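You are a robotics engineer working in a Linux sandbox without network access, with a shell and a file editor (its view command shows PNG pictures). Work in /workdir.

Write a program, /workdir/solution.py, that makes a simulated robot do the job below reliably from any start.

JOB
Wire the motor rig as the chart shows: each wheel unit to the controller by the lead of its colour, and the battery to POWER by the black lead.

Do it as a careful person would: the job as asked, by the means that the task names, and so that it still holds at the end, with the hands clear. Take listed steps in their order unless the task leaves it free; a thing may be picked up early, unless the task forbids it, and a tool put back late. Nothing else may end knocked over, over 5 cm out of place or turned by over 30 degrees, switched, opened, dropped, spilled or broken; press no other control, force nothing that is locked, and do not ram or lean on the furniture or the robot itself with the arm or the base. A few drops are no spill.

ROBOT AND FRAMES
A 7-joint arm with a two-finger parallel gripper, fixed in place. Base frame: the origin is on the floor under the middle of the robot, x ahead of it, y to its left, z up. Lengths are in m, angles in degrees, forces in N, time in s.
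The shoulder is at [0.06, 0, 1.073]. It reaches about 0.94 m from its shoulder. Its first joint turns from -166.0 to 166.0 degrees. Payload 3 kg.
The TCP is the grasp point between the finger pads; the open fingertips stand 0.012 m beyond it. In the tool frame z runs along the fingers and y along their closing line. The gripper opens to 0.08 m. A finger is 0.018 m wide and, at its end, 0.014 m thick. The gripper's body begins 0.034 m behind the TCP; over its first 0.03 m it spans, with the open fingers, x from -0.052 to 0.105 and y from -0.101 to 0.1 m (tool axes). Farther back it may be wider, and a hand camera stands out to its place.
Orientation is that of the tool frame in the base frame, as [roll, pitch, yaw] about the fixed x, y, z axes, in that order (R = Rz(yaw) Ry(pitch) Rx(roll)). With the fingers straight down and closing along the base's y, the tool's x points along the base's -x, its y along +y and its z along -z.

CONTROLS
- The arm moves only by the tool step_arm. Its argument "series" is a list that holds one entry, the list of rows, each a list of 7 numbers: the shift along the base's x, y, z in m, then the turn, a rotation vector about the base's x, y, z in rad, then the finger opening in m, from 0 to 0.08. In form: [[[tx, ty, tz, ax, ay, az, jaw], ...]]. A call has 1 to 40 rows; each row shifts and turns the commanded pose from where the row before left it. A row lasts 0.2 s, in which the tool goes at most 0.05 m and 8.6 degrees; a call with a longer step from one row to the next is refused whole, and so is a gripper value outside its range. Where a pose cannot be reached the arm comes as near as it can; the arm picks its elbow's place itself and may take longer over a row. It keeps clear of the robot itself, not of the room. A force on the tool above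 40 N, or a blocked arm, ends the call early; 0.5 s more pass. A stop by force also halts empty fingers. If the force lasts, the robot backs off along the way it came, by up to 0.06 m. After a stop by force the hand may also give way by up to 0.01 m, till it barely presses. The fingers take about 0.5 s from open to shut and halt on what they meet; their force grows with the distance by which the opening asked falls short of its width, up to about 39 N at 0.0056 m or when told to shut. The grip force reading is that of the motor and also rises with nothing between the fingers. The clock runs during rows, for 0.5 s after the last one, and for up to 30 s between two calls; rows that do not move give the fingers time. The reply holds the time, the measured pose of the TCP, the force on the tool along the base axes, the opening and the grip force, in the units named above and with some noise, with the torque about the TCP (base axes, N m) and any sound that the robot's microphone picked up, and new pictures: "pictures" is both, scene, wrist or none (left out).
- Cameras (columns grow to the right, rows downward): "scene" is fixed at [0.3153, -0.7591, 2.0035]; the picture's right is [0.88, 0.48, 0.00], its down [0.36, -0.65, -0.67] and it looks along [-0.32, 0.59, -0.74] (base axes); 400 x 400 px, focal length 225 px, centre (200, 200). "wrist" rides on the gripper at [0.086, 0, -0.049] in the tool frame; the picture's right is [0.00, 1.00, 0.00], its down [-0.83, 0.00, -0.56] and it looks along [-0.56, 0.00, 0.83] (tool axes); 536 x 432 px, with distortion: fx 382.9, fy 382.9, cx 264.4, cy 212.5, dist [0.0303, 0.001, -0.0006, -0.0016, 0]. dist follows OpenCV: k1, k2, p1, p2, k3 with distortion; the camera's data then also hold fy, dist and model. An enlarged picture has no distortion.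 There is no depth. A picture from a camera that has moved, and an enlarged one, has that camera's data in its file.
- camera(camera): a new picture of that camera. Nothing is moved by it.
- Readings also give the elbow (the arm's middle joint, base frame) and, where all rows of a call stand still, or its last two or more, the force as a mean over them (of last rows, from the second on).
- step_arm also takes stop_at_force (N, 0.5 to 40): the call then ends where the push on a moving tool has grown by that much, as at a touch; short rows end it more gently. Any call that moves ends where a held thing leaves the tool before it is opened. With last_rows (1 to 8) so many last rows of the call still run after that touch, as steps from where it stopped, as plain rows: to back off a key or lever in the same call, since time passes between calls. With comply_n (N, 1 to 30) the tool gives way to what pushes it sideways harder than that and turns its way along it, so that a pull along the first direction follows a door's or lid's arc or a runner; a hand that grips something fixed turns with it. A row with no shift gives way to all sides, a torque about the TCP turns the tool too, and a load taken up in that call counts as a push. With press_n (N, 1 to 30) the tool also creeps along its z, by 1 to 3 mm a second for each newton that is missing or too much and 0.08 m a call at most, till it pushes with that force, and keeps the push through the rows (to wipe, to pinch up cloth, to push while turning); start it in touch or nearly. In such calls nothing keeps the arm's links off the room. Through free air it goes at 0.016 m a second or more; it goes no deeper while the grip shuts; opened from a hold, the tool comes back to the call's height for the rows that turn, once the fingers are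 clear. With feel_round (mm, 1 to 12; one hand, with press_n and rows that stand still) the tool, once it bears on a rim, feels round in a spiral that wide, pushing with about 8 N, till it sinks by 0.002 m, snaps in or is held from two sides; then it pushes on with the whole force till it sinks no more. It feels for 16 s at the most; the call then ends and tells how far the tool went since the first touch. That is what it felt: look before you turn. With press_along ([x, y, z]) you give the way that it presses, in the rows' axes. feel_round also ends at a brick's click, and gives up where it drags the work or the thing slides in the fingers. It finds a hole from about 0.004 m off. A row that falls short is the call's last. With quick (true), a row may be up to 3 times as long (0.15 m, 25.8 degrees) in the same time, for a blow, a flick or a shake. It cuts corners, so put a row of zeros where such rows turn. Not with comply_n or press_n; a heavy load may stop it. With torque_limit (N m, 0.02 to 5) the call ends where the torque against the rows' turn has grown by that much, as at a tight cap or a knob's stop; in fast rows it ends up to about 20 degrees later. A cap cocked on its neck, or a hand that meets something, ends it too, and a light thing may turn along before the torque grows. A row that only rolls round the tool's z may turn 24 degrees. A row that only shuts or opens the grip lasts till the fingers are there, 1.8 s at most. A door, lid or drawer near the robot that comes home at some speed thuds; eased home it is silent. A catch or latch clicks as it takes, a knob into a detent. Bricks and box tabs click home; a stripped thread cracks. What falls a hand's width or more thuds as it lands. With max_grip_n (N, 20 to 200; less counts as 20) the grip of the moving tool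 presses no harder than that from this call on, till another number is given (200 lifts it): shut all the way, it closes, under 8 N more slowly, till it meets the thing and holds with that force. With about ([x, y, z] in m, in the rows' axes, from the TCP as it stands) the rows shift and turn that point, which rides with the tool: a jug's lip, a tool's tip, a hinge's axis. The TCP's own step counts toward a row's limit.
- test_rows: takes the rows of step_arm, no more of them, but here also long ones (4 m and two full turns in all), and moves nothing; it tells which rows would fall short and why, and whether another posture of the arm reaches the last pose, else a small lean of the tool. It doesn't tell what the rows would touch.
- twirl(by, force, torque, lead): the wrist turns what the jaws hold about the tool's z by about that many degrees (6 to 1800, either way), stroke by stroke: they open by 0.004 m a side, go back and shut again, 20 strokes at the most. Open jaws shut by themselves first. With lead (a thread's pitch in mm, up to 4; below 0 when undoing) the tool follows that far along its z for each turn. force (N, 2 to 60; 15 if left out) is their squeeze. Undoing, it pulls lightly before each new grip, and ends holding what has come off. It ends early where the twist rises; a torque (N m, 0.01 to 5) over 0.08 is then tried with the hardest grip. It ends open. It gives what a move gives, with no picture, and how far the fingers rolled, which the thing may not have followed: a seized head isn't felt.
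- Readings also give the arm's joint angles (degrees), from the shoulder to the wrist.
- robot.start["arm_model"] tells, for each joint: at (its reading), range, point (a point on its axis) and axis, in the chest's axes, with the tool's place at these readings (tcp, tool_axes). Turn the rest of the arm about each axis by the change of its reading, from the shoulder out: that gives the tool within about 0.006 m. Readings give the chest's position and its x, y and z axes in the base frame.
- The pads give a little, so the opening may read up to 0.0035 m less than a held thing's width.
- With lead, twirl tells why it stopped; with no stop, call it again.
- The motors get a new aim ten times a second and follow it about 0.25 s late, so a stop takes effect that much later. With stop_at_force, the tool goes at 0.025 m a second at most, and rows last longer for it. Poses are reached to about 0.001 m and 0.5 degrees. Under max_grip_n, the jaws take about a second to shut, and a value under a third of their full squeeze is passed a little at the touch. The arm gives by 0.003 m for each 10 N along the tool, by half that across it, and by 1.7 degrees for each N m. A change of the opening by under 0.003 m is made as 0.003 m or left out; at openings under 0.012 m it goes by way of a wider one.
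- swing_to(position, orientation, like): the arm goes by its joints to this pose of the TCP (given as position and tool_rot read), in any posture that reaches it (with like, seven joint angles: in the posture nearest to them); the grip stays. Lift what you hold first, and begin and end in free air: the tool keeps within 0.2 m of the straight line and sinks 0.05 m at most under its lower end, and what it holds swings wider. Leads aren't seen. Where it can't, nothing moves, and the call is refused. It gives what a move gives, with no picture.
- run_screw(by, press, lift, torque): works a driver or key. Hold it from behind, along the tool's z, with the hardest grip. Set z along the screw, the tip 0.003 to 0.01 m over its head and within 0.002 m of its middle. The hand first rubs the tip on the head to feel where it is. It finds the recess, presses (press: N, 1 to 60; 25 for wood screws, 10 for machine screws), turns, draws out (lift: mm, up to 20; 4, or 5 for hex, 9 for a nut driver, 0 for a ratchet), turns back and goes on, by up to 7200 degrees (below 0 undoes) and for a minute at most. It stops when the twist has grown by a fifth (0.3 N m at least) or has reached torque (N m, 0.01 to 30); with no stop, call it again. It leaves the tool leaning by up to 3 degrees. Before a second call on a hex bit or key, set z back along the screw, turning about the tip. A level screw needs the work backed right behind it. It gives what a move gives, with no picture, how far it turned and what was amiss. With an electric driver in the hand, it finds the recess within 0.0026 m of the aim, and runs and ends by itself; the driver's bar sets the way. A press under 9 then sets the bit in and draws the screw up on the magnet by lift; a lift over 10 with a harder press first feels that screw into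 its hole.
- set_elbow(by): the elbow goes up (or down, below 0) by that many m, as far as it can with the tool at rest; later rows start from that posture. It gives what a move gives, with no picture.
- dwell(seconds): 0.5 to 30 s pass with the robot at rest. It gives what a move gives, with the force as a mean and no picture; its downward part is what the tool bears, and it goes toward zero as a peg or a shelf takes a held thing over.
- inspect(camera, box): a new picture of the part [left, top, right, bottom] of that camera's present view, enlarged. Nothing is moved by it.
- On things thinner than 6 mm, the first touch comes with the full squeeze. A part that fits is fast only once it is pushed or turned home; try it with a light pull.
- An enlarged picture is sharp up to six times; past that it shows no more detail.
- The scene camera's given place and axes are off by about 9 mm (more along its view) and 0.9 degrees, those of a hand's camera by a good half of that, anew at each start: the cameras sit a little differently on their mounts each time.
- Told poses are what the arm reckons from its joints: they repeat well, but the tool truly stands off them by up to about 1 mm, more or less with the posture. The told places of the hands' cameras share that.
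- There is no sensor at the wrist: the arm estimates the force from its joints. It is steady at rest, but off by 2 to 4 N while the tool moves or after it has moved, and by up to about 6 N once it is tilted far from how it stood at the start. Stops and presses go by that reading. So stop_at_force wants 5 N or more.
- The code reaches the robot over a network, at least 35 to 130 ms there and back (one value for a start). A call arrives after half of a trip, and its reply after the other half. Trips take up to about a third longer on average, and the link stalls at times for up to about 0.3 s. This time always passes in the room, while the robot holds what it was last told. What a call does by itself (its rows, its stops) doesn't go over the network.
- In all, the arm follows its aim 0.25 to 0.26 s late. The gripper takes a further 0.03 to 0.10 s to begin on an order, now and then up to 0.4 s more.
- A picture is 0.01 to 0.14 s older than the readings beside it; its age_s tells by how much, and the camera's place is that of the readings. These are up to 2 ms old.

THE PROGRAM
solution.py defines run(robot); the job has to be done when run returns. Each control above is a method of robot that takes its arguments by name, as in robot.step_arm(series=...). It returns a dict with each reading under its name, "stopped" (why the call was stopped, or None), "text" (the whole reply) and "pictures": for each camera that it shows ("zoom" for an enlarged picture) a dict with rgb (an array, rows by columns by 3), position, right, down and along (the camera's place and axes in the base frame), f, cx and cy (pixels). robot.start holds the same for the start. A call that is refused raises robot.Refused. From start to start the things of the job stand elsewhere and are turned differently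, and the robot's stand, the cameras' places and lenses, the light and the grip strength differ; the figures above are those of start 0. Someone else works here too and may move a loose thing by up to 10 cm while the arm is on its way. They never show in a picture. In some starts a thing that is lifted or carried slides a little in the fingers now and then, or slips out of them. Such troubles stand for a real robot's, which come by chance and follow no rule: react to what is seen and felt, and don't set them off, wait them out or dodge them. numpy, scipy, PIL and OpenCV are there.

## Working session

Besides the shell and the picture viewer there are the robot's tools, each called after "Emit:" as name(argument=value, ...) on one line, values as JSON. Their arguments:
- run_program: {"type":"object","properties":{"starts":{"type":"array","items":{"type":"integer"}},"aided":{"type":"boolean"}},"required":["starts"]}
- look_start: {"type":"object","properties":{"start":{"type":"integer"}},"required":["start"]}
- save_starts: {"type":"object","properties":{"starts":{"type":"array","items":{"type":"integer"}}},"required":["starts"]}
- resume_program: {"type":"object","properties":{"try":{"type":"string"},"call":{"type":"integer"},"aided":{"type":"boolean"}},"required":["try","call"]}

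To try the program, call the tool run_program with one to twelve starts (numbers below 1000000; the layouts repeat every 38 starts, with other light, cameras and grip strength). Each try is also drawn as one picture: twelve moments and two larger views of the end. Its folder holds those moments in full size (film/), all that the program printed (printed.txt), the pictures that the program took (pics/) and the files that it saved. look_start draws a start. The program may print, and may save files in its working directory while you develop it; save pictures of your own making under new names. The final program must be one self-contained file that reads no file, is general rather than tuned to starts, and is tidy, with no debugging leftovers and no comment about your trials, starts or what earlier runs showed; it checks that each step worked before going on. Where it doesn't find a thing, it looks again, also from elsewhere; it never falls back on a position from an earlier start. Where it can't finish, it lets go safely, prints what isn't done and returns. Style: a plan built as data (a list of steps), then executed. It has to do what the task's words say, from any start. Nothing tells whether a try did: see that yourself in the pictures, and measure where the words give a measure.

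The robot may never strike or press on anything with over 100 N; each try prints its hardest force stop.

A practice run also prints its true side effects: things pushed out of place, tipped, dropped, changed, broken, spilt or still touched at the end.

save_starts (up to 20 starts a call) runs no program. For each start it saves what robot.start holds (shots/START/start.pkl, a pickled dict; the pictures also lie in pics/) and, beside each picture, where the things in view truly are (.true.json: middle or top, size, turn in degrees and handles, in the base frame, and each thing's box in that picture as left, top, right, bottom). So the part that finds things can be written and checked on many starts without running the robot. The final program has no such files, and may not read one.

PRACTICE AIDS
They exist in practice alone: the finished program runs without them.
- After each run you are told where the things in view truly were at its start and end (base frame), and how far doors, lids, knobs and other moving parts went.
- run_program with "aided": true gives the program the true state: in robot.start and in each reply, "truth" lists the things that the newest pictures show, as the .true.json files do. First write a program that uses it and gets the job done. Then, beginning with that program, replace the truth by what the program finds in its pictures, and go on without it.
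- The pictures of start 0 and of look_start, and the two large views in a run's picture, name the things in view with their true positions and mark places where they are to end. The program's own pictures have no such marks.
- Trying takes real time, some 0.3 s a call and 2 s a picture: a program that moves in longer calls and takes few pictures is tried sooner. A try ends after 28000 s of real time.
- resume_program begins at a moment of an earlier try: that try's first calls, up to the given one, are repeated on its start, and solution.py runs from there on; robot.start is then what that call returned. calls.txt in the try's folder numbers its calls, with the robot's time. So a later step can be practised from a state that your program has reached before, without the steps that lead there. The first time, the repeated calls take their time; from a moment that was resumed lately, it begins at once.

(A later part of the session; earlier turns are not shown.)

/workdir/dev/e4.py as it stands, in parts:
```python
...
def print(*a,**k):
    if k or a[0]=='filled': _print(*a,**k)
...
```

```bash
cd /workdir/dev && cat p5_job.py; cat e4.py rec.py
```

```text
# ---------------------------------------------------------------- the job

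class Job:
    def __init__(self, robot):
        self.arm = Arm(robot)
        self.shoulder = np.array(robot.start["chest position"]) + robot.start["arm_model"]["point"][0]
        self.rig = None
        self.sockets = []
        self.plugs = {colour: [] for colour in COLOURS}     # loose plugs, as last seen
        self.held = None

    def find_rig(self):
        """Look outward from above: toward bright colours if any show, else farther and farther round."""
        bearing = heading(self.arm.tool[:3, 3] - self.shoulder)
        waiting = [bearing + turn for turn in (0, -35, 35, -70, 70, -105, 105, -140, 140)]
        done = []
        while waiting and len(done) < 14:
            goal = waiting.pop(0)
            if abs(goal) > 140 or any(abs(goal - other) < 8 for other in done):
                continue
            arc = np.linspace(bearing, goal, int(abs(goal - bearing) / 20) + 2)[1:]
            view = self.arm.look(*[pose(*self.shoulder, yaw=a) @ hand(0.45, 0, 0.08, lean=5) for a in arc], jaw=LOOK_JAW)
            bearing = goal
            done.append(goal)
            if len(done) == 1:
                gauge_camera([view], search=True)
            self.rig = spot_controller(view)
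            if self.rig is not None:
                return
            rows, columns = np.nonzero(view.mask("red") + view.mask("green"))
            if len(rows) > 100:
                ray = view.rays([[np.median(columns), np.median(rows)]])[0]
                waiting.insert(0, heading(view.camera()[:3, 3] + 0.55 * ray - self.shoulder))
        raise Trouble("the controller is nowhere to be seen")

    def survey(self):
        """Find all sockets, and measure them and the camera's seat from far and near."""
        far = [self.arm.look(self.rig @ hand(-0.25, y, 0.3, lean=0), jaw=LOOK_JAW) for y in (0.14, -0.14)]
        if not gauge_camera(far, search=True):
            raise Trouble("the finger pads are not made out")
        self.rig = next((rig for rig in map(spot_controller, far) if rig is not None), self.rig)
        for reaches in ((4, 2), (3, 2)):
            self.sockets = spot_sockets(far, self.rig)
            if len(self.sockets) < 3:
                raise Trouble("the sockets are not made out")
            self.rig, _ = fit_rig(far, self.rig, self.sockets, reaches, camera_play=0.01)
        near = self.look_along_face()
        self.rig = align_rig(far + near, self.rig, self.sockets)
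        for reaches in ((5, 3), (2,)):
            gauge_camera(far + near, search=False)
            self.rig, seen = fit_rig(far + near, self.rig, self.sockets, reaches, camera_play=0.5)
        if len(self.sockets) < 2 * len(COLOURS) or seen[len(far):].max(axis=0).min() < 0.6:
            raise Trouble("not all sockets are made out")
        for view, colour in itertools.product(far, COLOURS):
            self.note_plugs(view, colour)

    def note_plugs(self, view, colour):
        found = spot_plugs(view, self.rig, colour)
        kept = [old for old in self.plugs[colour] if all(old.distance(new) > 15 * MM for new in found)]
        self.plugs[colour] = found + kept
        return found

    # ------------------------------------------------------------ moving about

    @property
    def place(self):
        """The tool's commanded pose in the rig's frame."""
        return inverse(self.rig) @ self.arm.aim

    def rise(self):
        """Go straight up to where the hand is above the rig and the leads; first draw held pins back."""
        if self.held is not None and self.place[2, 3] > -8 * MM and self.depth() > -6 * MM:
            self.arm.move(shifted(self.arm.tool, (-10 * MM - self.depth()) * self.rig[:3, 0]), step=4 * MM)
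        missing = TRAVEL_HEIGHT - self.place[2, 3]
        if missing > 3 * MM:
            self.arm.move(raised(self.arm.aim, missing), step=0.02)

    def look_from(self, place):
        self.rise()
        return self.arm.look(self.rig @ place, jaw=LOOK_JAW)

    def look_at_face(self, y):
        return self.look_from(hand(-0.05, y, 0.085))

    def look_along_face(self):
        ys = [socket.y for socket in self.sockets]
        return [self.look_at_face(y) for y in np.linspace(min(ys) + 0.055, max(ys) - 0.055, 4)]

    def obstacles(self, but=None):
        loose = [plug for plugs in self.plugs.values() for plug in plugs if plug is not but]
        return obstacles(self.sockets, loose)

    # ------------------------------------------------------------ fetching a plug

    def plug_for(self, socket):
        """The left plug of a lead is for its left socket, so that the lead gets no twist."""
        free = sorted((s for s in self.sockets if s.colour == socket.colour and not s.filled), key=lambda s: s.y)
        plugs = sorted(self.plugs[socket.colour][:len(free)], key=lambda plug: plug.y)
        return plugs[min(free.index(socket), len(plugs) - 1)] if plugs else None

    def locate(self, socket):
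        """Get a close look at the plug for this socket; search the table if it is not where it was."""
        colour = socket.colour
        lookouts = [hand(x, socket.y + y, z, yaw, 0) for x, y, z, yaw in LOOKOUTS]
        for _ in range(len(lookouts) + 8):
            plug = self.plug_for(socket)
            if plug is not None:
                over = pose(plug.x, plug.y, yaw=np.clip(plug.yaw, -45, 45))
                self.plugs[colour].remove(plug)
                for seen in self.note_plugs(self.look_from(over @ hand(-0.01, 0, TRAVEL_HEIGHT)), colour):
                    if seen.distance(plug) < 20 * MM:
                        return seen
            elif lookouts:
                self.note_plugs(self.look_from(lookouts.pop(0)), colour)
        raise Trouble(f"no loose {colour} plug is to be seen")

    def lean_for(self, socket):
        """Toward the end of its reach the arm needs the wrist farther back."""
        distance = np.linalg.norm(apply(self.rig, [0, socket.y, 0]) - self.shoulder)
        return LEAN + np.clip((distance - 0.865) / (3.3 * MM), 0, 9)

    def take(self, colour, frame, grasp, jaw):
        """Come down from above and shut the fingers on the plug that is at frame."""
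        goal = self.rig @ grasp
        self.arm.move(raised(goal, TRAVEL_HEIGHT - grasp[2, 3]), raised(goal, 18 * MM), jaw=jaw, step=0.02)
        down = self.arm.move(goal, step=2.5 * MM, stop_at_force=7, touching=True)
        if down or self.arm.tool[2, 3] < goal[2, 3] + 2 * MM:
            self.arm.grip(0.0)
            if self.arm.opening > BODY_HEIGHT - 4 * MM:
                self.held = Held(colour, inverse(self.arm.tool) @ self.rig @ frame)
                return
        self.let_go()
        raise Trouble("the fingers missed the plug")

    def pick(self, socket):
        """Take the plug for this socket and lift it."""
        plug = self.locate(socket)
        self.take(plug.colour, plug.frame, *choose_grasp(plug, self.obstacles(but=plug), self.lean_for(socket)))
        self.plugs[plug.colour].remove(plug)
        self.rise()
        self.check_grip()
        if abs(self.arm.opening + PAD_GIVE - BODY_WIDTH[plug.colour]) > MM or not self.held.forward:
            raise Trouble("the plug is not square in the fingers")

    @property
    def dropped(self):
        return self.arm.opening < BODY_HEIGHT - 4 * MM

    def check_grip(self):
        if self.dropped:
            raise Trouble("the plug slipped out of the fingers")

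    def note_release(self):
        """Remember that the plug is to be looked for under the hand."""
        frame = inverse(self.rig) @ self.arm.tool @ self.held.frame
        plug = Plug(self.held.colour, min(frame[0, 3], -30 * MM), frame[1, 3], heading(frame[:3, 0]), False, 0.0)
        self.plugs[plug.colour].insert(0, plug)
        self.held = None

    def let_go(self):
        self.held = None
        self.arm.grip(min(self.arm.opening + 8 * MM, 0.08))
        self.rise()

    def lay_down(self):
        """Put the held plug on a free spot in front of the rig, pointing at it as nearly as can be."""
        self.rise()
        now = self.place @ self.held.frame
        yaw = 0.0 if self.held.forward else -np.copysign(110, heading(now[:3, 0]))
        spots = grid(np.arange(-0.2, -0.095, 0.02), now[1, 3] + np.arange(-0.1, 0.101, 0.02))
        spots = spots[np.argsort(np.linalg.norm(spots - now[:2, 3], axis=1))]
        places = [hand(x, y, GRIP_HEIGHT + BODY_HEIGHT / 2 - SOCKET_HEIGHT, yaw) for x, y in spots]
        blocks = self.obstacles()
        place = next((p for p in places if clearance(p, 0.05, blocks, solid=True) > 0), places[0])
        goal = self.rig @ place
        self.arm.move(raised(goal, TRAVEL_HEIGHT - place[2, 3]), raised(goal, 25 * MM), step=0.02)
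        self.check_grip()
        self.arm.move(raised(goal, MM), step=2 * MM, stop_at_force=6, touching=True)
        self.note_release()
        self.let_go()

    # ------------------------------------------------------------ plugging in

    def before(self, socket, depth, y=0.0, z=0.0):
        """The tool's pose that puts the ends of the held plug's pins this deep into the socket."""
        return self.rig @ pose(depth, socket.y + y, z) @ inverse(self.held.tip)

    def depth(self):
        return (inverse(self.rig) @ self.arm.tool @ self.held.tip)[0, 3]

    def present(self, socket):
        """Bring the plug before its socket and measure, against the table, how it sits in the fingers."""
        arm, held = self.arm, self.held
        self.rise()
        arm.look(self.before(socket, -45 * MM, z=30 * MM), self.before(socket, -45 * MM, z=8 * MM), step=0.025)
        self.check_grip()
        view = arm.zoom(apply(held.frame, grid([-18, 18], [-14, 14], [-16, 13]) * MM))
        held.values, share = fit_held(view, held.colour, held.values)
        if share < 0.55:
            raise Trouble("the plug in the fingers is not made out")
        home = inverse(self.rig) @ self.before(socket, PIN_LENGTH[held.colour] - 1.5 * MM)
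        if clearance(home, arm.opening, self.obstacles()) < 0 or held.values[2] < -16 * MM:
            raise Trouble("the plug has slid too far in the fingers")

    def push(self, *steps):
        """Push on by these steps (mm) till the plug clicks or the force is as much as a plug may need."""
        arm, inward = self.arm, self.rig[:3, 0]
        for step in steps:
            if "snap" in arm.sounds or -arm.force @ inward > PUSH_LIMIT:
                return
            arm.move(shifted(arm.aim, step * MM * inward), step=1.2 * MM, rest=2, touching=True)
            self.check_grip()

    def insert(self, socket):
        """Plug in; where the pins bear on the rim, feel round for the holes."""
        arm = self.arm
        for radius in (3, 5):
            self.present(socket)
            for depth, step in ((-9, 15), (-4.5, 4), (-1.5, 4)):
                arm.move(self.before(socket, depth * MM), step=step * MM, rest=1)
            arm.sounds = ""
            self.push(5)
            if self.depth() < 1.3 * MM:
                arm.move(shifted(arm.tool, -MM * self.rig[:3, 0]), step=2 * MM, touching=True)
                arm.move(rest=2, press_n=9, feel_round=radius, press_along=self.rig[:3, 0].tolist(), touching=True)
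            if self.depth() > 1.3 * MM:
                self.push(3, 3, 2.5, 2, 2, 2, 2)
            if "snap" in arm.sounds:
                return self.leave_in(socket)
        raise Trouble("the plug does not click in")

    def leave_in(self, socket):
        socket.filled = True
        self.arm.move(shifted(self.arm.tool, MM * self.rig[:3, 0]), step=2 * MM, touching=True)
        self.let_go()

    def press_home(self, socket, gap):
        """Take hold of a plug that is partly in, and push it all the way."""
        frame = pose(-BODY_LENGTH / 2 - gap, socket.y)
        grasp = frame @ hand(-3 * MM, 0, GRIP_HEIGHT - 2 * MM, lean=self.lean_for(socket))
        self.take(socket.colour, frame, grasp, BODY_WIDTH[socket.colour] + 9 * MM)
        self.arm.sounds = ""
        self.push(*[2] * 9)
        self.leave_in(socket)

    def empty_hand(self):
        if self.held is not None and not self.dropped:
            self.lay_down()
        elif self.held is not None:
            self.note_release()
            self.let_go()
        self.rise()

    def connect(self, socket):
        """Fetch the plug and plug it in, starting anew after each mishap."""
        for attempt in range(ATTEMPTS):
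            try:
                self.empty_hand()
                gap = gap_at(self.look_at_face(socket.y), self.rig, socket) if attempt else None
                if gap is not None:
                    return self.press_home(socket, max(gap, 0.0))
                self.pick(socket)
                return self.insert(socket)
            except Trouble as trouble:
                print(f"{socket}: {trouble}")
        raise Trouble("it did not work in any attempt")

    def check(self):
        """See that every plug is still home."""
        self.empty_hand()
        views = self.look_along_face()
        for socket in self.sockets:
            view = min(views, key=lambda view: abs((inverse(self.rig) @ view.tool)[1, 3] - socket.y))
            gap = gap_at(view, self.rig, socket)
            socket.gap = gap

    def order(self):
        """Plugs that lie where a plugged lead would hang over them go first, then short ways."""
        waiting = {socket: self.plug_for(socket) for socket in self.sockets}

        def cost(socket):
            plug = waiting[socket]
            covered = sum(other.x > -0.13 and abs(other.y - socket.y) < 0.035
                          for other in waiting.values() if other is not None and other is not plug)
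            return covered + (abs(plug.y - socket.y) if plug else 0.5)

        order = []
        while waiting:
            order.append(min(waiting, key=cost))
            del waiting[order[-1]]
        return order
_print=print
def print(*a,**k):
    if k or a[0]=='filled': _print(*a,**k)
U=np.array([1e3,1e3,1e3,1,1,1])
def instrument(job,rec):
    out=open('log.txt','w'); arm=job.arm; job.ev=[]
    def say(*a): print('[%d]'%(len(rec.log)-1),*a,file=out,flush=True)
    def wrap(name,after=None,before=None,o=job):
        f=getattr(o,name)
        def g(*a,**k):
            if before: before(*a)
            try: r=f(*a,**k)
            except Trouble as e:
                if not hasattr(e,'said'): e.said=1; say('  TROUBLE in',name,e); job.ev.append('%d:%s'%(len(rec.log)-1,str(e)[4:26] if 'arm was' not in str(e) else str(e).split(':')[1][:30]))
                raise
            if after: after(r,*a)
            return r
        setattr(o,name,g)
    near=lambda c,p: min(tplugs(rec,job,c)+[np.zeros(5)],key=lambda t:np.linalg.norm(t[:3]-p*1000))
    wrap('survey',lambda r:say('rig',job.rig[:3,3]*1000,round(heading(job.rig[:3,0]),2),'mount',arm.mount.error*U,'\n',*[c+''.join(map(pl,p)) for c,p in job.plugs.items()]))
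    def start(s): job.cur=s; say('CONNECT',s)
    wrap('connect',before=start)
    wrap('note_plugs',lambda r,v,c:say('  saw',c,*map(pl,r),*tplugs(rec,job,c)))
    wrap('pick',lambda r,p:say('  picked',r,arm.opening,arm.reading['grasp_force'],job.held.values*U))
    wrap('lay_down',before=lambda:(say('  LAY DOWN'),job.ev.append('%d:lay'%(len(rec.log)-1))))
    def pres(seen,s):
        P=inverse(job.rig)@arm.last_view.tool@job.held.frame; c=apply(P,[-0.0005,0,0]); t=near(s.colour,c)
        say('  hold',job.held.values*U,*(('err',c*1000-t[:3],round(np.degrees(-P[2,0])-t[4],1),'yaw',t[3]) if t.any() else ()))
    wrap('present',pres)
    def mv(r,*a):
        if arm.reading['time_s']>650: raise SystemError('too long')
        if 'feel_round' in rec.log[-1][1]: job.ev.append('%d:feel'%(len(rec.log)-1))
        if arm.reading['stopped']: say('    STOP',arm.reading['stopped'][:260])
        if job.held is not None and hasattr(job,'cur') and job.depth()>-0.0025:
            P=inverse(job.rig@pose(0,job.cur.y))@arm.tool@job.held.tip; say('      ',(P[:3,3]*1000).round(1),'F',(arm.force@job.rig[:3,:3]).round(1),arm.reading.get('heard',''))
        elif arm.reading.get('heard'): say('    heard',arm.reading['heard'])
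    wrap('move',mv,o=arm)
    return say
def run(robot):
    rec=Rec(robot); job=Job(rec); say=instrument(job,rec)
    try:
        job.find_rig(); job.survey()
        for s in job.order():
            try: job.connect(s)
            except Trouble: pass
        job.check(); job.ev.append([None if s.gap is None else round(float(s.gap)*1000,1) for s in job.sockets]); job.look_from(hand(-0.2,0,0.3,lean=0))
    finally:
        print('filled',sum(s.filled for s in job.sockets),*job.ev); rec.save({'rig':job.rig,'mount':(job.arm.mount.told,job.arm.mount.error),'ys':[(s.colour,s.unit,s.y) for s in job.sockets]})

# ======== development only
import pickle, time
np.set_printoptions(suppress=True, linewidth=170, precision=2)
class Rec:
    def __init__(s, robot):
        s._r=robot; s.start=robot.start; s.Refused=robot.Refused; s.log=[]; s.truth=robot.start.get('truth',[]); s._add('start',{},robot.start)
    def _add(s,name,kw,r):
        q=dict(r); q['pictures']={k:{**v,'rgb':cv2.imencode('.png',np.asarray(v['rgb']))[1]} for k,v in (r.get('pictures') or {}).items()}
        if r.get('truth') and q['pictures']: s.truth=r['truth']
        s.log.append((name,kw,q))
    def __getattr__(s,name):
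        def call(**kw):
            r=getattr(s._r,name)(**kw); s._add(name,kw,r); return r
        return call
    def save(s,extra=None): pickle.dump((s.log,extra),open('rec.pkl','wb'))
def tplugs(rec,job,colour):
    out=[]
    for t in rec.truth:
        if 'plug' in t['name'] and colour in t['name']:
            out.append(np.r_[apply(inverse(job.rig),t['centre'])*1000,(t['yaw']+90-heading(job.rig[:3,0])+180)%360-180,90-t['tilt']].round(1))
    return out
def pl(p): return '(%.1f %.1f yaw %.0f%s s%.2f)'%(p.x*1000,p.y*1000,p.yaw,' EDGE' if p.on_edge else '',p.score)
```

```bash
cd /workdir/dev && cat replay.py hv.py fl.py ed.py stops.py; ls ../runs | tail -30; ls ../runs/013_start1 ../runs/013_start1/film; ls ../shots | head -30
```

```text
import pickle,sys,glob
exec(''.join(open('/workdir/dev/'+f).read() for f in sorted(f.split('/')[-1] for f in glob.glob('/workdir/dev/p[0-9]_*.py')))+open('/workdir/dev/rec.py').read())
def loadrec(d):
    log,extra=pickle.load(open(glob.glob('/workdir/runs/%03d_*/rec.pkl'%d)[0],'rb'))
    for n,k,r in log:
        for v in r['pictures'].values(): v['rgb']=cv2.imdecode(v['rgb'],1)
    return log,extra
class Play:
    def __init__(s,log): s.log=log; s.i=0; s.start=log[0][2]; s.Refused=KeyError
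    def __getattr__(s,n):
        def call(**kw):
            s.i+=1; return s.log[s.i][2]
        return call
def loadrec(d):
    log,extra=pickle.load(open('/workdir/runs/%s/rec.pkl'%d,'rb'))
    for n,k,r in log:
        for v in r['pictures'].values(): v['rgb']=cv2.imdecode(v['rgb'],1)
    return log,extra
def draw(im,edges,col=(255,255,0)):
    for e in edges:
        if np.abs(e).max()<3000: cv2.line(im,tuple((e[0]*16).round().astype(int)),tuple((e[1]*16).round().astype(int)),col,1,cv2.LINE_AA,4)
def sheet(ims,cols,out='/workdir/pics/m.png',scale=1):
    h=max(i.shape[0] for i in ims); w=max(i.shape[1] for i in ims); W=np.zeros((h*((len(ims)+cols-1)//cols),w*cols,3),np.uint8)
    for k,i in enumerate(ims): W[k//cols*h:k//cols*h+i.shape[0],k%cols*w:k%cols*w+i.shape[1]]=i
    if scale!=1: W=cv2.resize(W,None,fx=scale,fy=scale,interpolation=cv2.INTER_AREA)
    cv2.imwrite(out,W[...,::-1])
def txt(im,s,y=14): cv2.putText(im,s,(3,y),0,0.45,(255,255,0),1,cv2.LINE_AA)
# hover / wide views with truth
def rawrec(d): return pickle.load(open('/workdir/runs/%s/rec.pkl'%d,'rb'))
def getview(log,ex,i):
    m=Mount(); m.told,m.error=ex['mount']; r=log[i][2]; p=dict(r['pictures'].get('wrist') or r['pictures']['zoom']); p['rgb']=cv2.imdecode(p['rgb'],1)
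    j=max(k for k in range(i+1) if 'gripper_width' in log[k][2]); return View(p,m,log[j][2]['gripper_width'])
def truths(r,rig):
    return [(t['name'].split()[0],*apply(inverse(rig),t['centre']),(t['yaw']+90-heading(rig[:3,0])+180)%360-180,90-t['tilt']) for t in r.get('truth',[]) if 'plug' in t['name']]
# first far views and last view of runs
exec(open('/workdir/dev/replay.py').read())
def rawrec(d): return pickle.load(open('/workdir/runs/%s/rec.pkl'%d,'rb'))
ims=[]
for a in sys.argv[2:]:
    d,_,ks=a.partition(':'); log,ex=rawrec(d); W=[i for i,(n,k,r) in enumerate(log) if r['pictures']]
    def far():
        F=[i for i in W if 'position' in log[i][2] and abs(log[i][2]['position'][2]-1.08)<0.012 and i>0]
        return F[:2][::-1]+[W[-1]]
    for i in (far() if not ks else [max(w for w in W if w<=int(k)) for k in ks.split(',')]):
        p=log[i][2]['pictures']; im=cv2.imdecode((p.get('wrist') or p.get('zoom') or p.get('scene'))['rgb'],1); im=(255*(im/255)**0.75).astype(np.uint8); txt(im,'%s %d'%(d,i)); ims.append(im)
c=int(sys.argv[1]); sheet(ims,c,scale=min(1,1650/536/c))
def rep(f,*pairs):
    s=open(f).read()
    for a,b in zip(pairs[::2],pairs[1::2]):
        assert s.count(a)==1,(s.count(a),a); s=s.replace(a,b)
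    open(f,'w').write(s)
def between(f,a,b,new):
    s=open(f).read(); i=s.index(a); j=s.index(b,i+1) if b else len(s); open(f,'w').write(s[:i]+new+s[j:])
exec(open('/workdir/dev/replay.py').read())
log,ex=loadrec(sys.argv[1]); rig=pose(.5557,.5853,.7797,45.1) if ex is None else ex['rig']
def line(i):
    n,k,r=log[i]
    if 'position' not in r: return print(i,n)
    T=inverse(rig)@pose(*r['position'],*r['tool_rot'][::-1])
    print(i,n,{a:b for a,b in k.items() if a!='series'},len(k.get('series',[[]])[0]),(T[:3,3]*1000).round(1),'yaw %.1f lean %.1f'%(heading(-T[:3,0]),r['tool_rot'][1]),'F',(r['contact_force']@rig[:3,:3]).round(1),r['gripper_width'],r['time_s'],(r['stopped'] or '')[:110],r.get('heard',''))
if len(sys.argv)>2:
    for i in range(int(sys.argv[2]),int(sys.argv[3])+1): line(i)
else:
    for i,(n,k,r) in enumerate(log):
        if r.get('stopped'): line(i-1); line(i)
002_start1
003_start0
004_start0
005_start0
006_start0
007_start0
008_start0
008_start10
008_start14
009_start0
010_start10
011_start10
012_start0
012_start10
012_start13
013_start1
013_start13
013_start2
013_start3
013_start4
013_start5
013_start6
013_start7
../runs/013_start1:
calls.txt
film
film.png
log.txt
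pics
printed.txt
rec.pkl
solution.py

../runs/013_start1/film:
00_0s.png
01_28s.png
02_45s.png
03_62s.png
04_80s.png
05_98s.png
06_117s.png
07_142s.png
08_167s.png
09_198s.png
10_237s.png
11_265s.png
0
1
10
11
12
13
14
15
16
17
18
19
2
3
4
5
6
7
8
9
```

View /workdir/runs/013_start6/film.png

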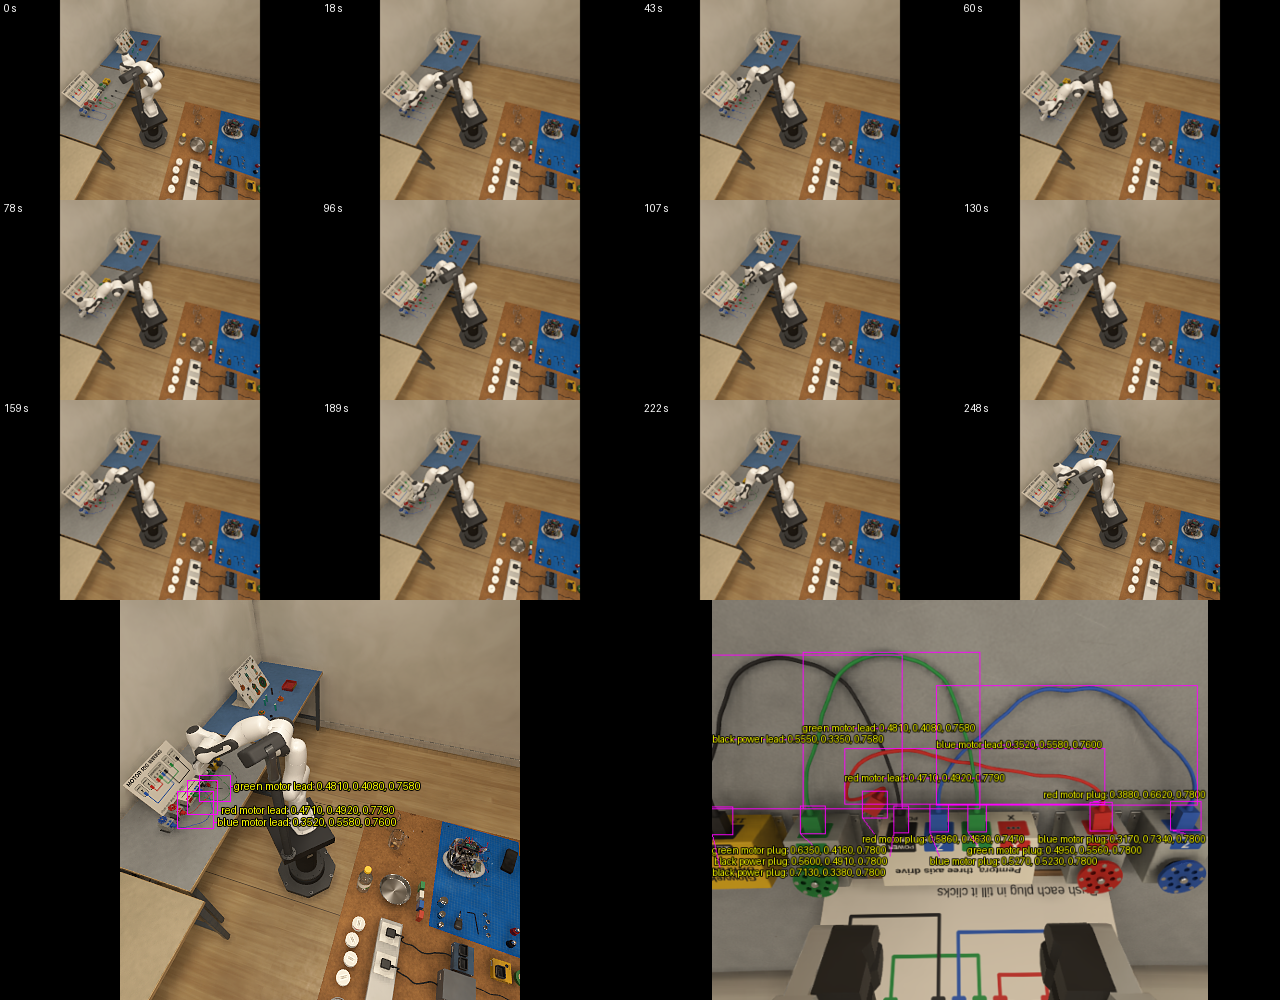

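```bash
cd /workdir/dev && python3 fl.py 3 013_start1 013_start6 013_start13 013_start7; grep -h "rig \|^ red\|CONNECT" ../runs/013_start{1,6,13}/log.txt | cut -c1-330
```

```text
[7] rig [486.22 442.9  780.29] 45.08 mount [ 5.   -1.57 -3.94  0.03 -0.24 -0.29] 
 red(-70.4 142.9 yaw -9 s0.92)(-85.4 44.0 yaw -7 s0.89) green(-129.3 -104.3 yaw -6 s0.95)(-106.7 -4.5 yaw -10 s0.87) blue(-129.7 267.8 yaw -14 s0.92)(-156.9 171.6 yaw -13 s0.89) black(-62.7 -184.0 yaw -6 s0.93)(-53.9 -84.5 yaw -5 s0.88)
[7] CONNECT blue lead to the wheel unit
[24] CONNECT black lead to the controller
[41] CONNECT red lead to the controller
[58] CONNECT green lead to the controller
[76] CONNECT red lead to the wheel unit
[93] CONNECT black lead to the battery
[110] CONNECT green lead to the wheel unit
[127] CONNECT blue lead to the controller
[8] rig [521.14 547.95 779.29] 45.02 mount [-6.94 -0.98  7.87  0.21  0.17 -0.46] 
 red(-39.0 136.4 yaw 1 s0.93)(-38.9 36.1 yaw 1 s0.89) green(-67.2 77.3 yaw -12 s0.95)(-88.7 -20.6 yaw -11 s0.92) blue(-41.8 204.4 yaw 2 s0.95)(-42.9 304.4 yaw 3 s0.92) black(-164.2 -179.9 yaw -4 s0.93)(-157.4 -80.3 yaw -3 s0.83)
[8] CONNECT black lead to the controller
[25] CONNECT blue lead to the wheel unit
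[42] CONNECT black lead to the battery
[60] CONNECT green lead to the wheel unit
[77] CONNECT blue lead to the controller
[93] CONNECT red lead to the wheel unit
[110] CONNECT red lead to the controller
[127] CONNECT green lead to the controller
[8] rig [415.28 584.43 780.13] 45.08 mount [-2.17 -1.11  8.94 -0.41  0.17 -0.34] 
 red(-50.4 126.9 yaw -38 s0.94)(-113.1 49.2 yaw -39 s0.94) green(-64.7 -146.3 yaw -0 s0.95)(-64.8 -46.4 yaw 1 s0.95) blue(-181.0 98.1 yaw -4 s0.90)(-175.4 198.2 yaw -0 s0.92) black(-116.0 -187.0 yaw -6 s0.93)(-127.6 -286.5 yaw -8 s0.88)
[8] CONNECT black lead to the battery
[25] CONNECT red lead to the controller
[42] CONNECT red lead to the wheel unit
[59] CONNECT green lead to the controller
[76] CONNECT blue lead to the wheel unit
[93] CONNECT black lead to the controller
[110] CONNECT green lead to the wheel unit
[127] CONNECT blue lead to the controller
```

View /workdir/pics/m.png

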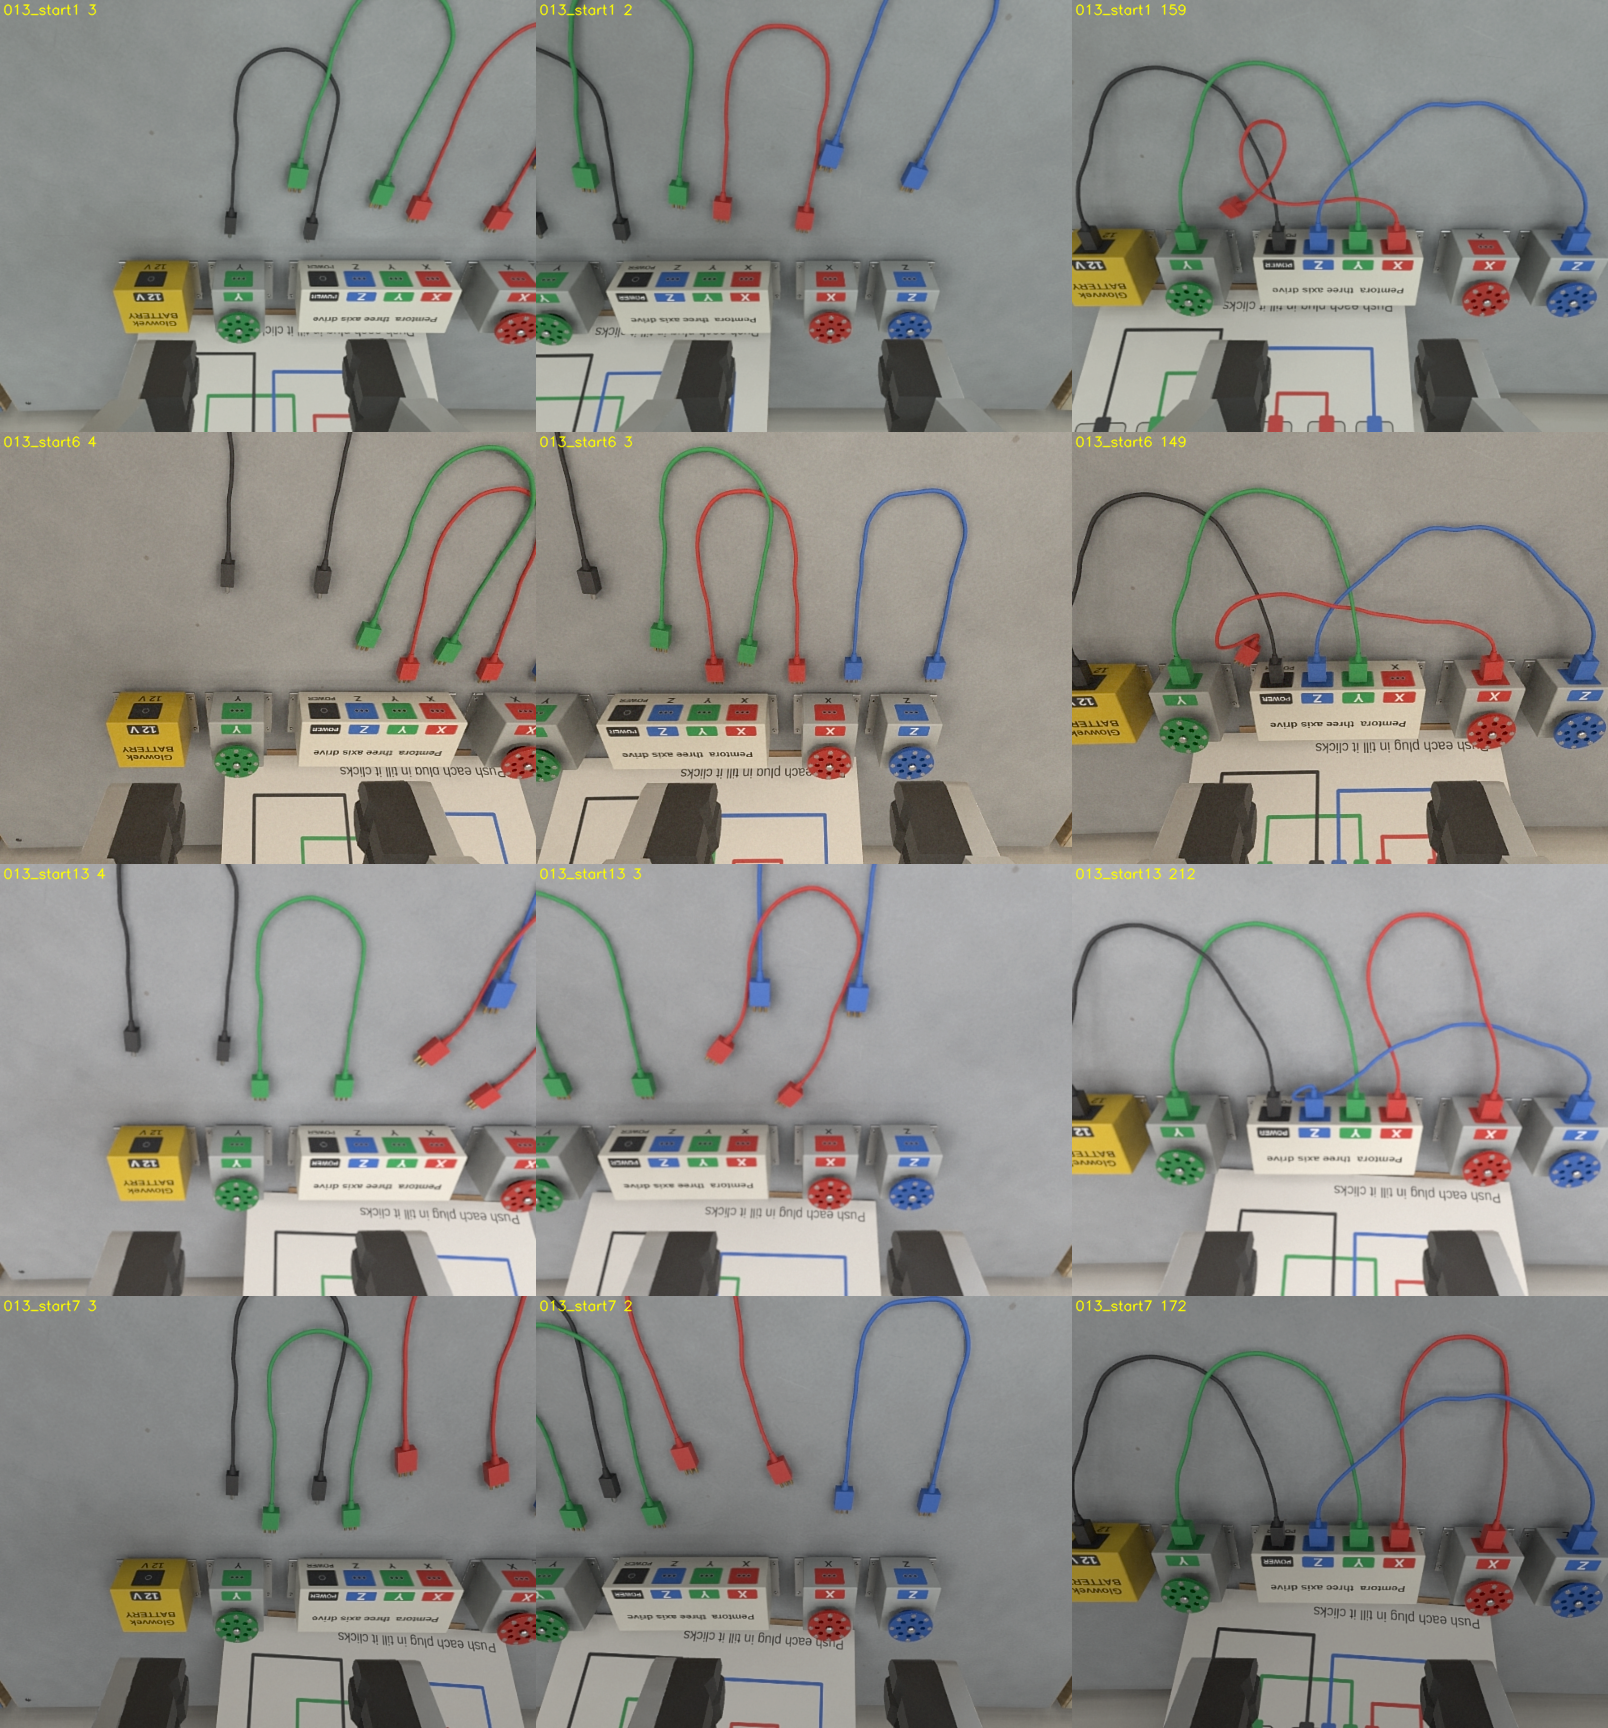

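```bash
cd /workdir/dev && cat > drag.py <<'E'
import re,sys,glob
for d in sorted(glob.glob('/workdir/runs/%s*/log.txt'%sys.argv[1])):
    L=open(d).read().split('\n'); init={}
    for c,b in re.findall(r'(red|green|blue|black)((?:\([^)]*\))+)',L[1]): init[c]=sorted([tuple(map(float,m)) for m in re.findall(r'\((\S+) (\S+) yaw (\S+)',b)][:2],key=lambda p:p[1])
    Y={('blue',0):275,('red',0):175,('red',1):69,('green',1):23,('blue',1):-23,('black',1):-69,('green',0):-175,('black',0):-285}
    done={}; out=[]; cur=None
    for l in L:
        m=re.search(r'CONNECT (\w+) lead to the (\w+)',l)
        if m: cur=(m[1],int(m[2]=='controller'))
        m=re.search(r'saw \w+ \((\S+) (\S+) yaw (\S+)',l)
        if m and cur:
            c=cur[0]; k=int(Y[cur]>Y[(c,1-cur[1])]); p=init[c][min(k,len(init[c])-1)]; q=tuple(map(float,m.groups()))
            if abs(q[0]-p[0])+abs(q[1]-p[1])>12: out.append('%s%s span%d (%d,%d,%d)->(%+d,%+d,%+d)'%(c,'2' if c in done else '1',(Y[(c,1-cur[1])]-p[1])*(1-2*k),*p,q[0]-p[0],q[1]-p[1],q[2]-p[2]))
            done[c]=1; cur=None
    print(d.split('/')[-2],*out,sep=' | ')
E
python3 drag.py 013
```

```text
Traceback (most recent call last):
  File "/workdir/dev/drag.py", line 12, in <module>
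    c=cur[0]; k=int(Y[cur]>Y[(c,1-cur[1])]); p=init[c][min(k,len(init[c])-1)]; q=tuple(map(float,m.groups()))
                                               ~~~~^^^
KeyError: 'blue'
```

```bash
cd /workdir/dev && for d in ../runs/013*; do echo $d; sed -n 2p $d/log.txt; done; sed -i 's/p=init\[c\]\[min(k,len(init\[c\])-1)\]/p=init[c][min(k,len(init[c])-1)] if c in init else (0,0,0)/' drag.py; python3 drag.py 013
```

```text
../runs/013_start1
[7]   saw green (-106.6 -4.2 yaw -13 s0.95) (-129.1 -104.0 yaw -8 s0.93)
../runs/013_start13
[8]   saw green (-64.6 -46.1 yaw -0 s0.92) (-64.5 -146.3 yaw 3 s0.90)
../runs/013_start2
[7]   saw green (-115.8 -29.9 yaw -5 s0.92) (-122.8 -129.7 yaw -2 s0.84)
../runs/013_start3
[8]   saw green (-52.0 -70.2 yaw -5 s0.92)
../runs/013_start4
[8]   saw green (-91.8 -85.2 yaw 21 s0.93)
../runs/013_start5
[7]   saw green (-75.7 -110.6 yaw -12 s0.95) (-57.0 -12.3 yaw -12 s0.95)
../runs/013_start6
[8]   saw green (-88.1 -20.9 yaw -13 s0.95) (-67.0 76.7 yaw -12 s0.95)
../runs/013_start7
[7]   saw green (-71.1 -34.0 yaw 5 s0.92) (-66.8 -130.6 yaw -3 s0.90)
013_start1 | blue1 span23 (0,0,0)->(-129,+267,-16) | black1 span285 (0,0,0)->(-54,-84,-6) | red1 span175 (0,0,0)->(-85,+44,-9) | green1 span175 (0,0,0)->(-106,-4,-12) | red2 span-69 (0,0,0)->(-70,+143,-9) | black2 span-69 (0,0,0)->(-62,-184,-5) | green2 span23 (0,0,0)->(-127,-103,-13) | blue2 span275 (0,0,0)->(-157,+171,-17)
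013_start13 | black1 span-69 (0,0,0)->(-127,-286,-7) | red1 span175 (0,0,0)->(-113,+49,-39) | red2 span-69 (0,0,0)->(-50,+127,-39) | green1 span175 (0,0,0)->(-64,-46,+0) | blue1 span23 (0,0,0)->(-175,+198,-3) | black2 span285 (0,0,0)->(-115,-187,-6) | green2 span23 (0,0,0)->(-64,-146,-6) | blue2 span275 (0,0,0)->(-180,+92,+142)
013_start2 | black1 span-69 (0,0,0)->(-91,-270,-16) | red1 span175 (0,0,0)->(-119,+48,-21) | red2 span-69 (0,0,0)->(-83,+141,-24) | green1 span175 (0,0,0)->(-115,-29,-4) | blue1 span23 (0,0,0)->(-199,+209,-3) | black2 span285 (0,0,0)->(-63,-173,-16) | green2 span23 (0,0,0)->(-121,-130,-18) | blue2 span275 (0,0,0)->(-199,+111,-7)
013_start3 | green1 span23 (0,0,0)->(-63,-169,-6) | blue1 span23 (0,0,0)->(-132,+288,+7) | red1 span175 (0,0,0)->(-54,+35,+33) | green2 span175 (0,0,0)->(-51,-70,-5) | black1 span285 (0,0,0)->(-116,-86,-28) | black2 span-69 (0,0,0)->(-172,-174,-18) | blue2 span275 (0,0,0)->(-119,+189,+7) | red2 span-69 (0,0,0)->(-107,+120,+24)
013_start4 | green1 span23 (0,0,0)->(-60,-180,+18) | blue1 span23 (0,0,0)->(-52,+290,-4) | black1 span-69 (0,0,0)->(-76,-324,+37) | red1 span175 (0,0,0)->(-104,+5,-9) | green2 span175 (0,0,0)->(-92,-85,+11) | black2 span285 (0,0,0)->(-136,-243,+27) | blue2 span275 (0,0,0)->(-58,+190,-1) | red2 span-69 (0,0,0)->(-88,+104,-14)
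013_start5 | blue1 span23 (0,0,0)->(-136,+307,+24) | red1 span175 (0,0,0)->(-119,+8,-10) | green1 span175 (0,0,0)->(-56,-12,-10) | red2 span-69 (0,0,0)->(-100,+108,-15) | green2 span23 (0,0,0)->(-75,-111,-11) | black1 span285 (0,0,0)->(-40,-261,-33) | black2 span-69 (0,0,0)->(-93,-344,-44) | blue2 span275 (0,0,0)->(-97,+215,+24)
013_start6 | black1 span285 (0,0,0)->(-157,-80,-4) | blue1 span23 (0,0,0)->(-42,+304,+1) | black2 span-69 (0,0,0)->(-162,-182,-23) | green1 span23 (0,0,0)->(-88,-20,-12) | blue2 span275 (0,0,0)->(-42,+204,+1) | red1 span-69 (0,0,0)->(-39,+135,+0) | red2 span175 (0,0,0)->(-39,+35,+1) | green2 span175 (0,0,0)->(-68,+76,+16)
013_start7 | blue1 span23 (0,0,0)->(-89,+292,-2) | red1 span175 (0,0,0)->(-147,+16,+12) | green1 span175 (0,0,0)->(-71,-33,+6) | black1 span285 (0,0,0)->(-109,-75,-2) | black2 span-69 (0,0,0)->(-117,-174,-4) | green2 span23 (0,0,0)->(-66,-131,-16) | blue2 span275 (0,0,0)->(-93,+191,-2) | red2 span-69 (0,0,0)->(-130,+119,-173)
```

```bash
cd /workdir/dev && python3 fl.py 3 013_start13:128,134,135 013_start7:141 013_start1:128 013_start6:128,134,135 013_start6:117; sed -n '/127\] CONN/,$p' ../runs/013_start1/log.txt | head -20 | cut -c1-150
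```

```text
[127] CONNECT blue lead to the controller
[128]   saw blue (-157.1 171.1 yaw -17 s0.93) [-13.8 276.   -0.4  -0.1   0. ] [-156.8  171.5  -33.4  -17.1    0. ]
[132]   TROUBLE in pick the plug is not square in the fingers
[132]   LAY DOWN
[138]   saw blue (-158.2 172.4 yaw -12 s0.88) [-13.8 276.   -0.4  -0.1   0. ] [-158.2  173.   -33.4  -12.1    0. ]
[142]   picked None 0.0194 36.1 [  1.65   0.   -10.93   0.01   0.     0.  ]
[143]     heard pop
[144]   hold [  2.45   0.23 -10.76   0.13  -0.02   0.91] err [-0.63 -0.03 -0.19] -0.8 yaw -0.1
[147]        [-1.4  0.4  0.1] F [-1.9  0.8  0.7] 
[148]        [1.5 0.5 0.4] F [-6.1  1.1  1.2] 
[149]        [3.3 0.3 0.4] F [-10.6   0.1   1.5] 
[150]        [4.5 0.3 0.2] F [-15.9   0.5   3.6] 
[151]        [8.6 0.5 0.3] F [-10.    1.5   2.3] snap
[152]        [8.6 0.6 0.2] F [-5.1  1.4  1. ] 
```

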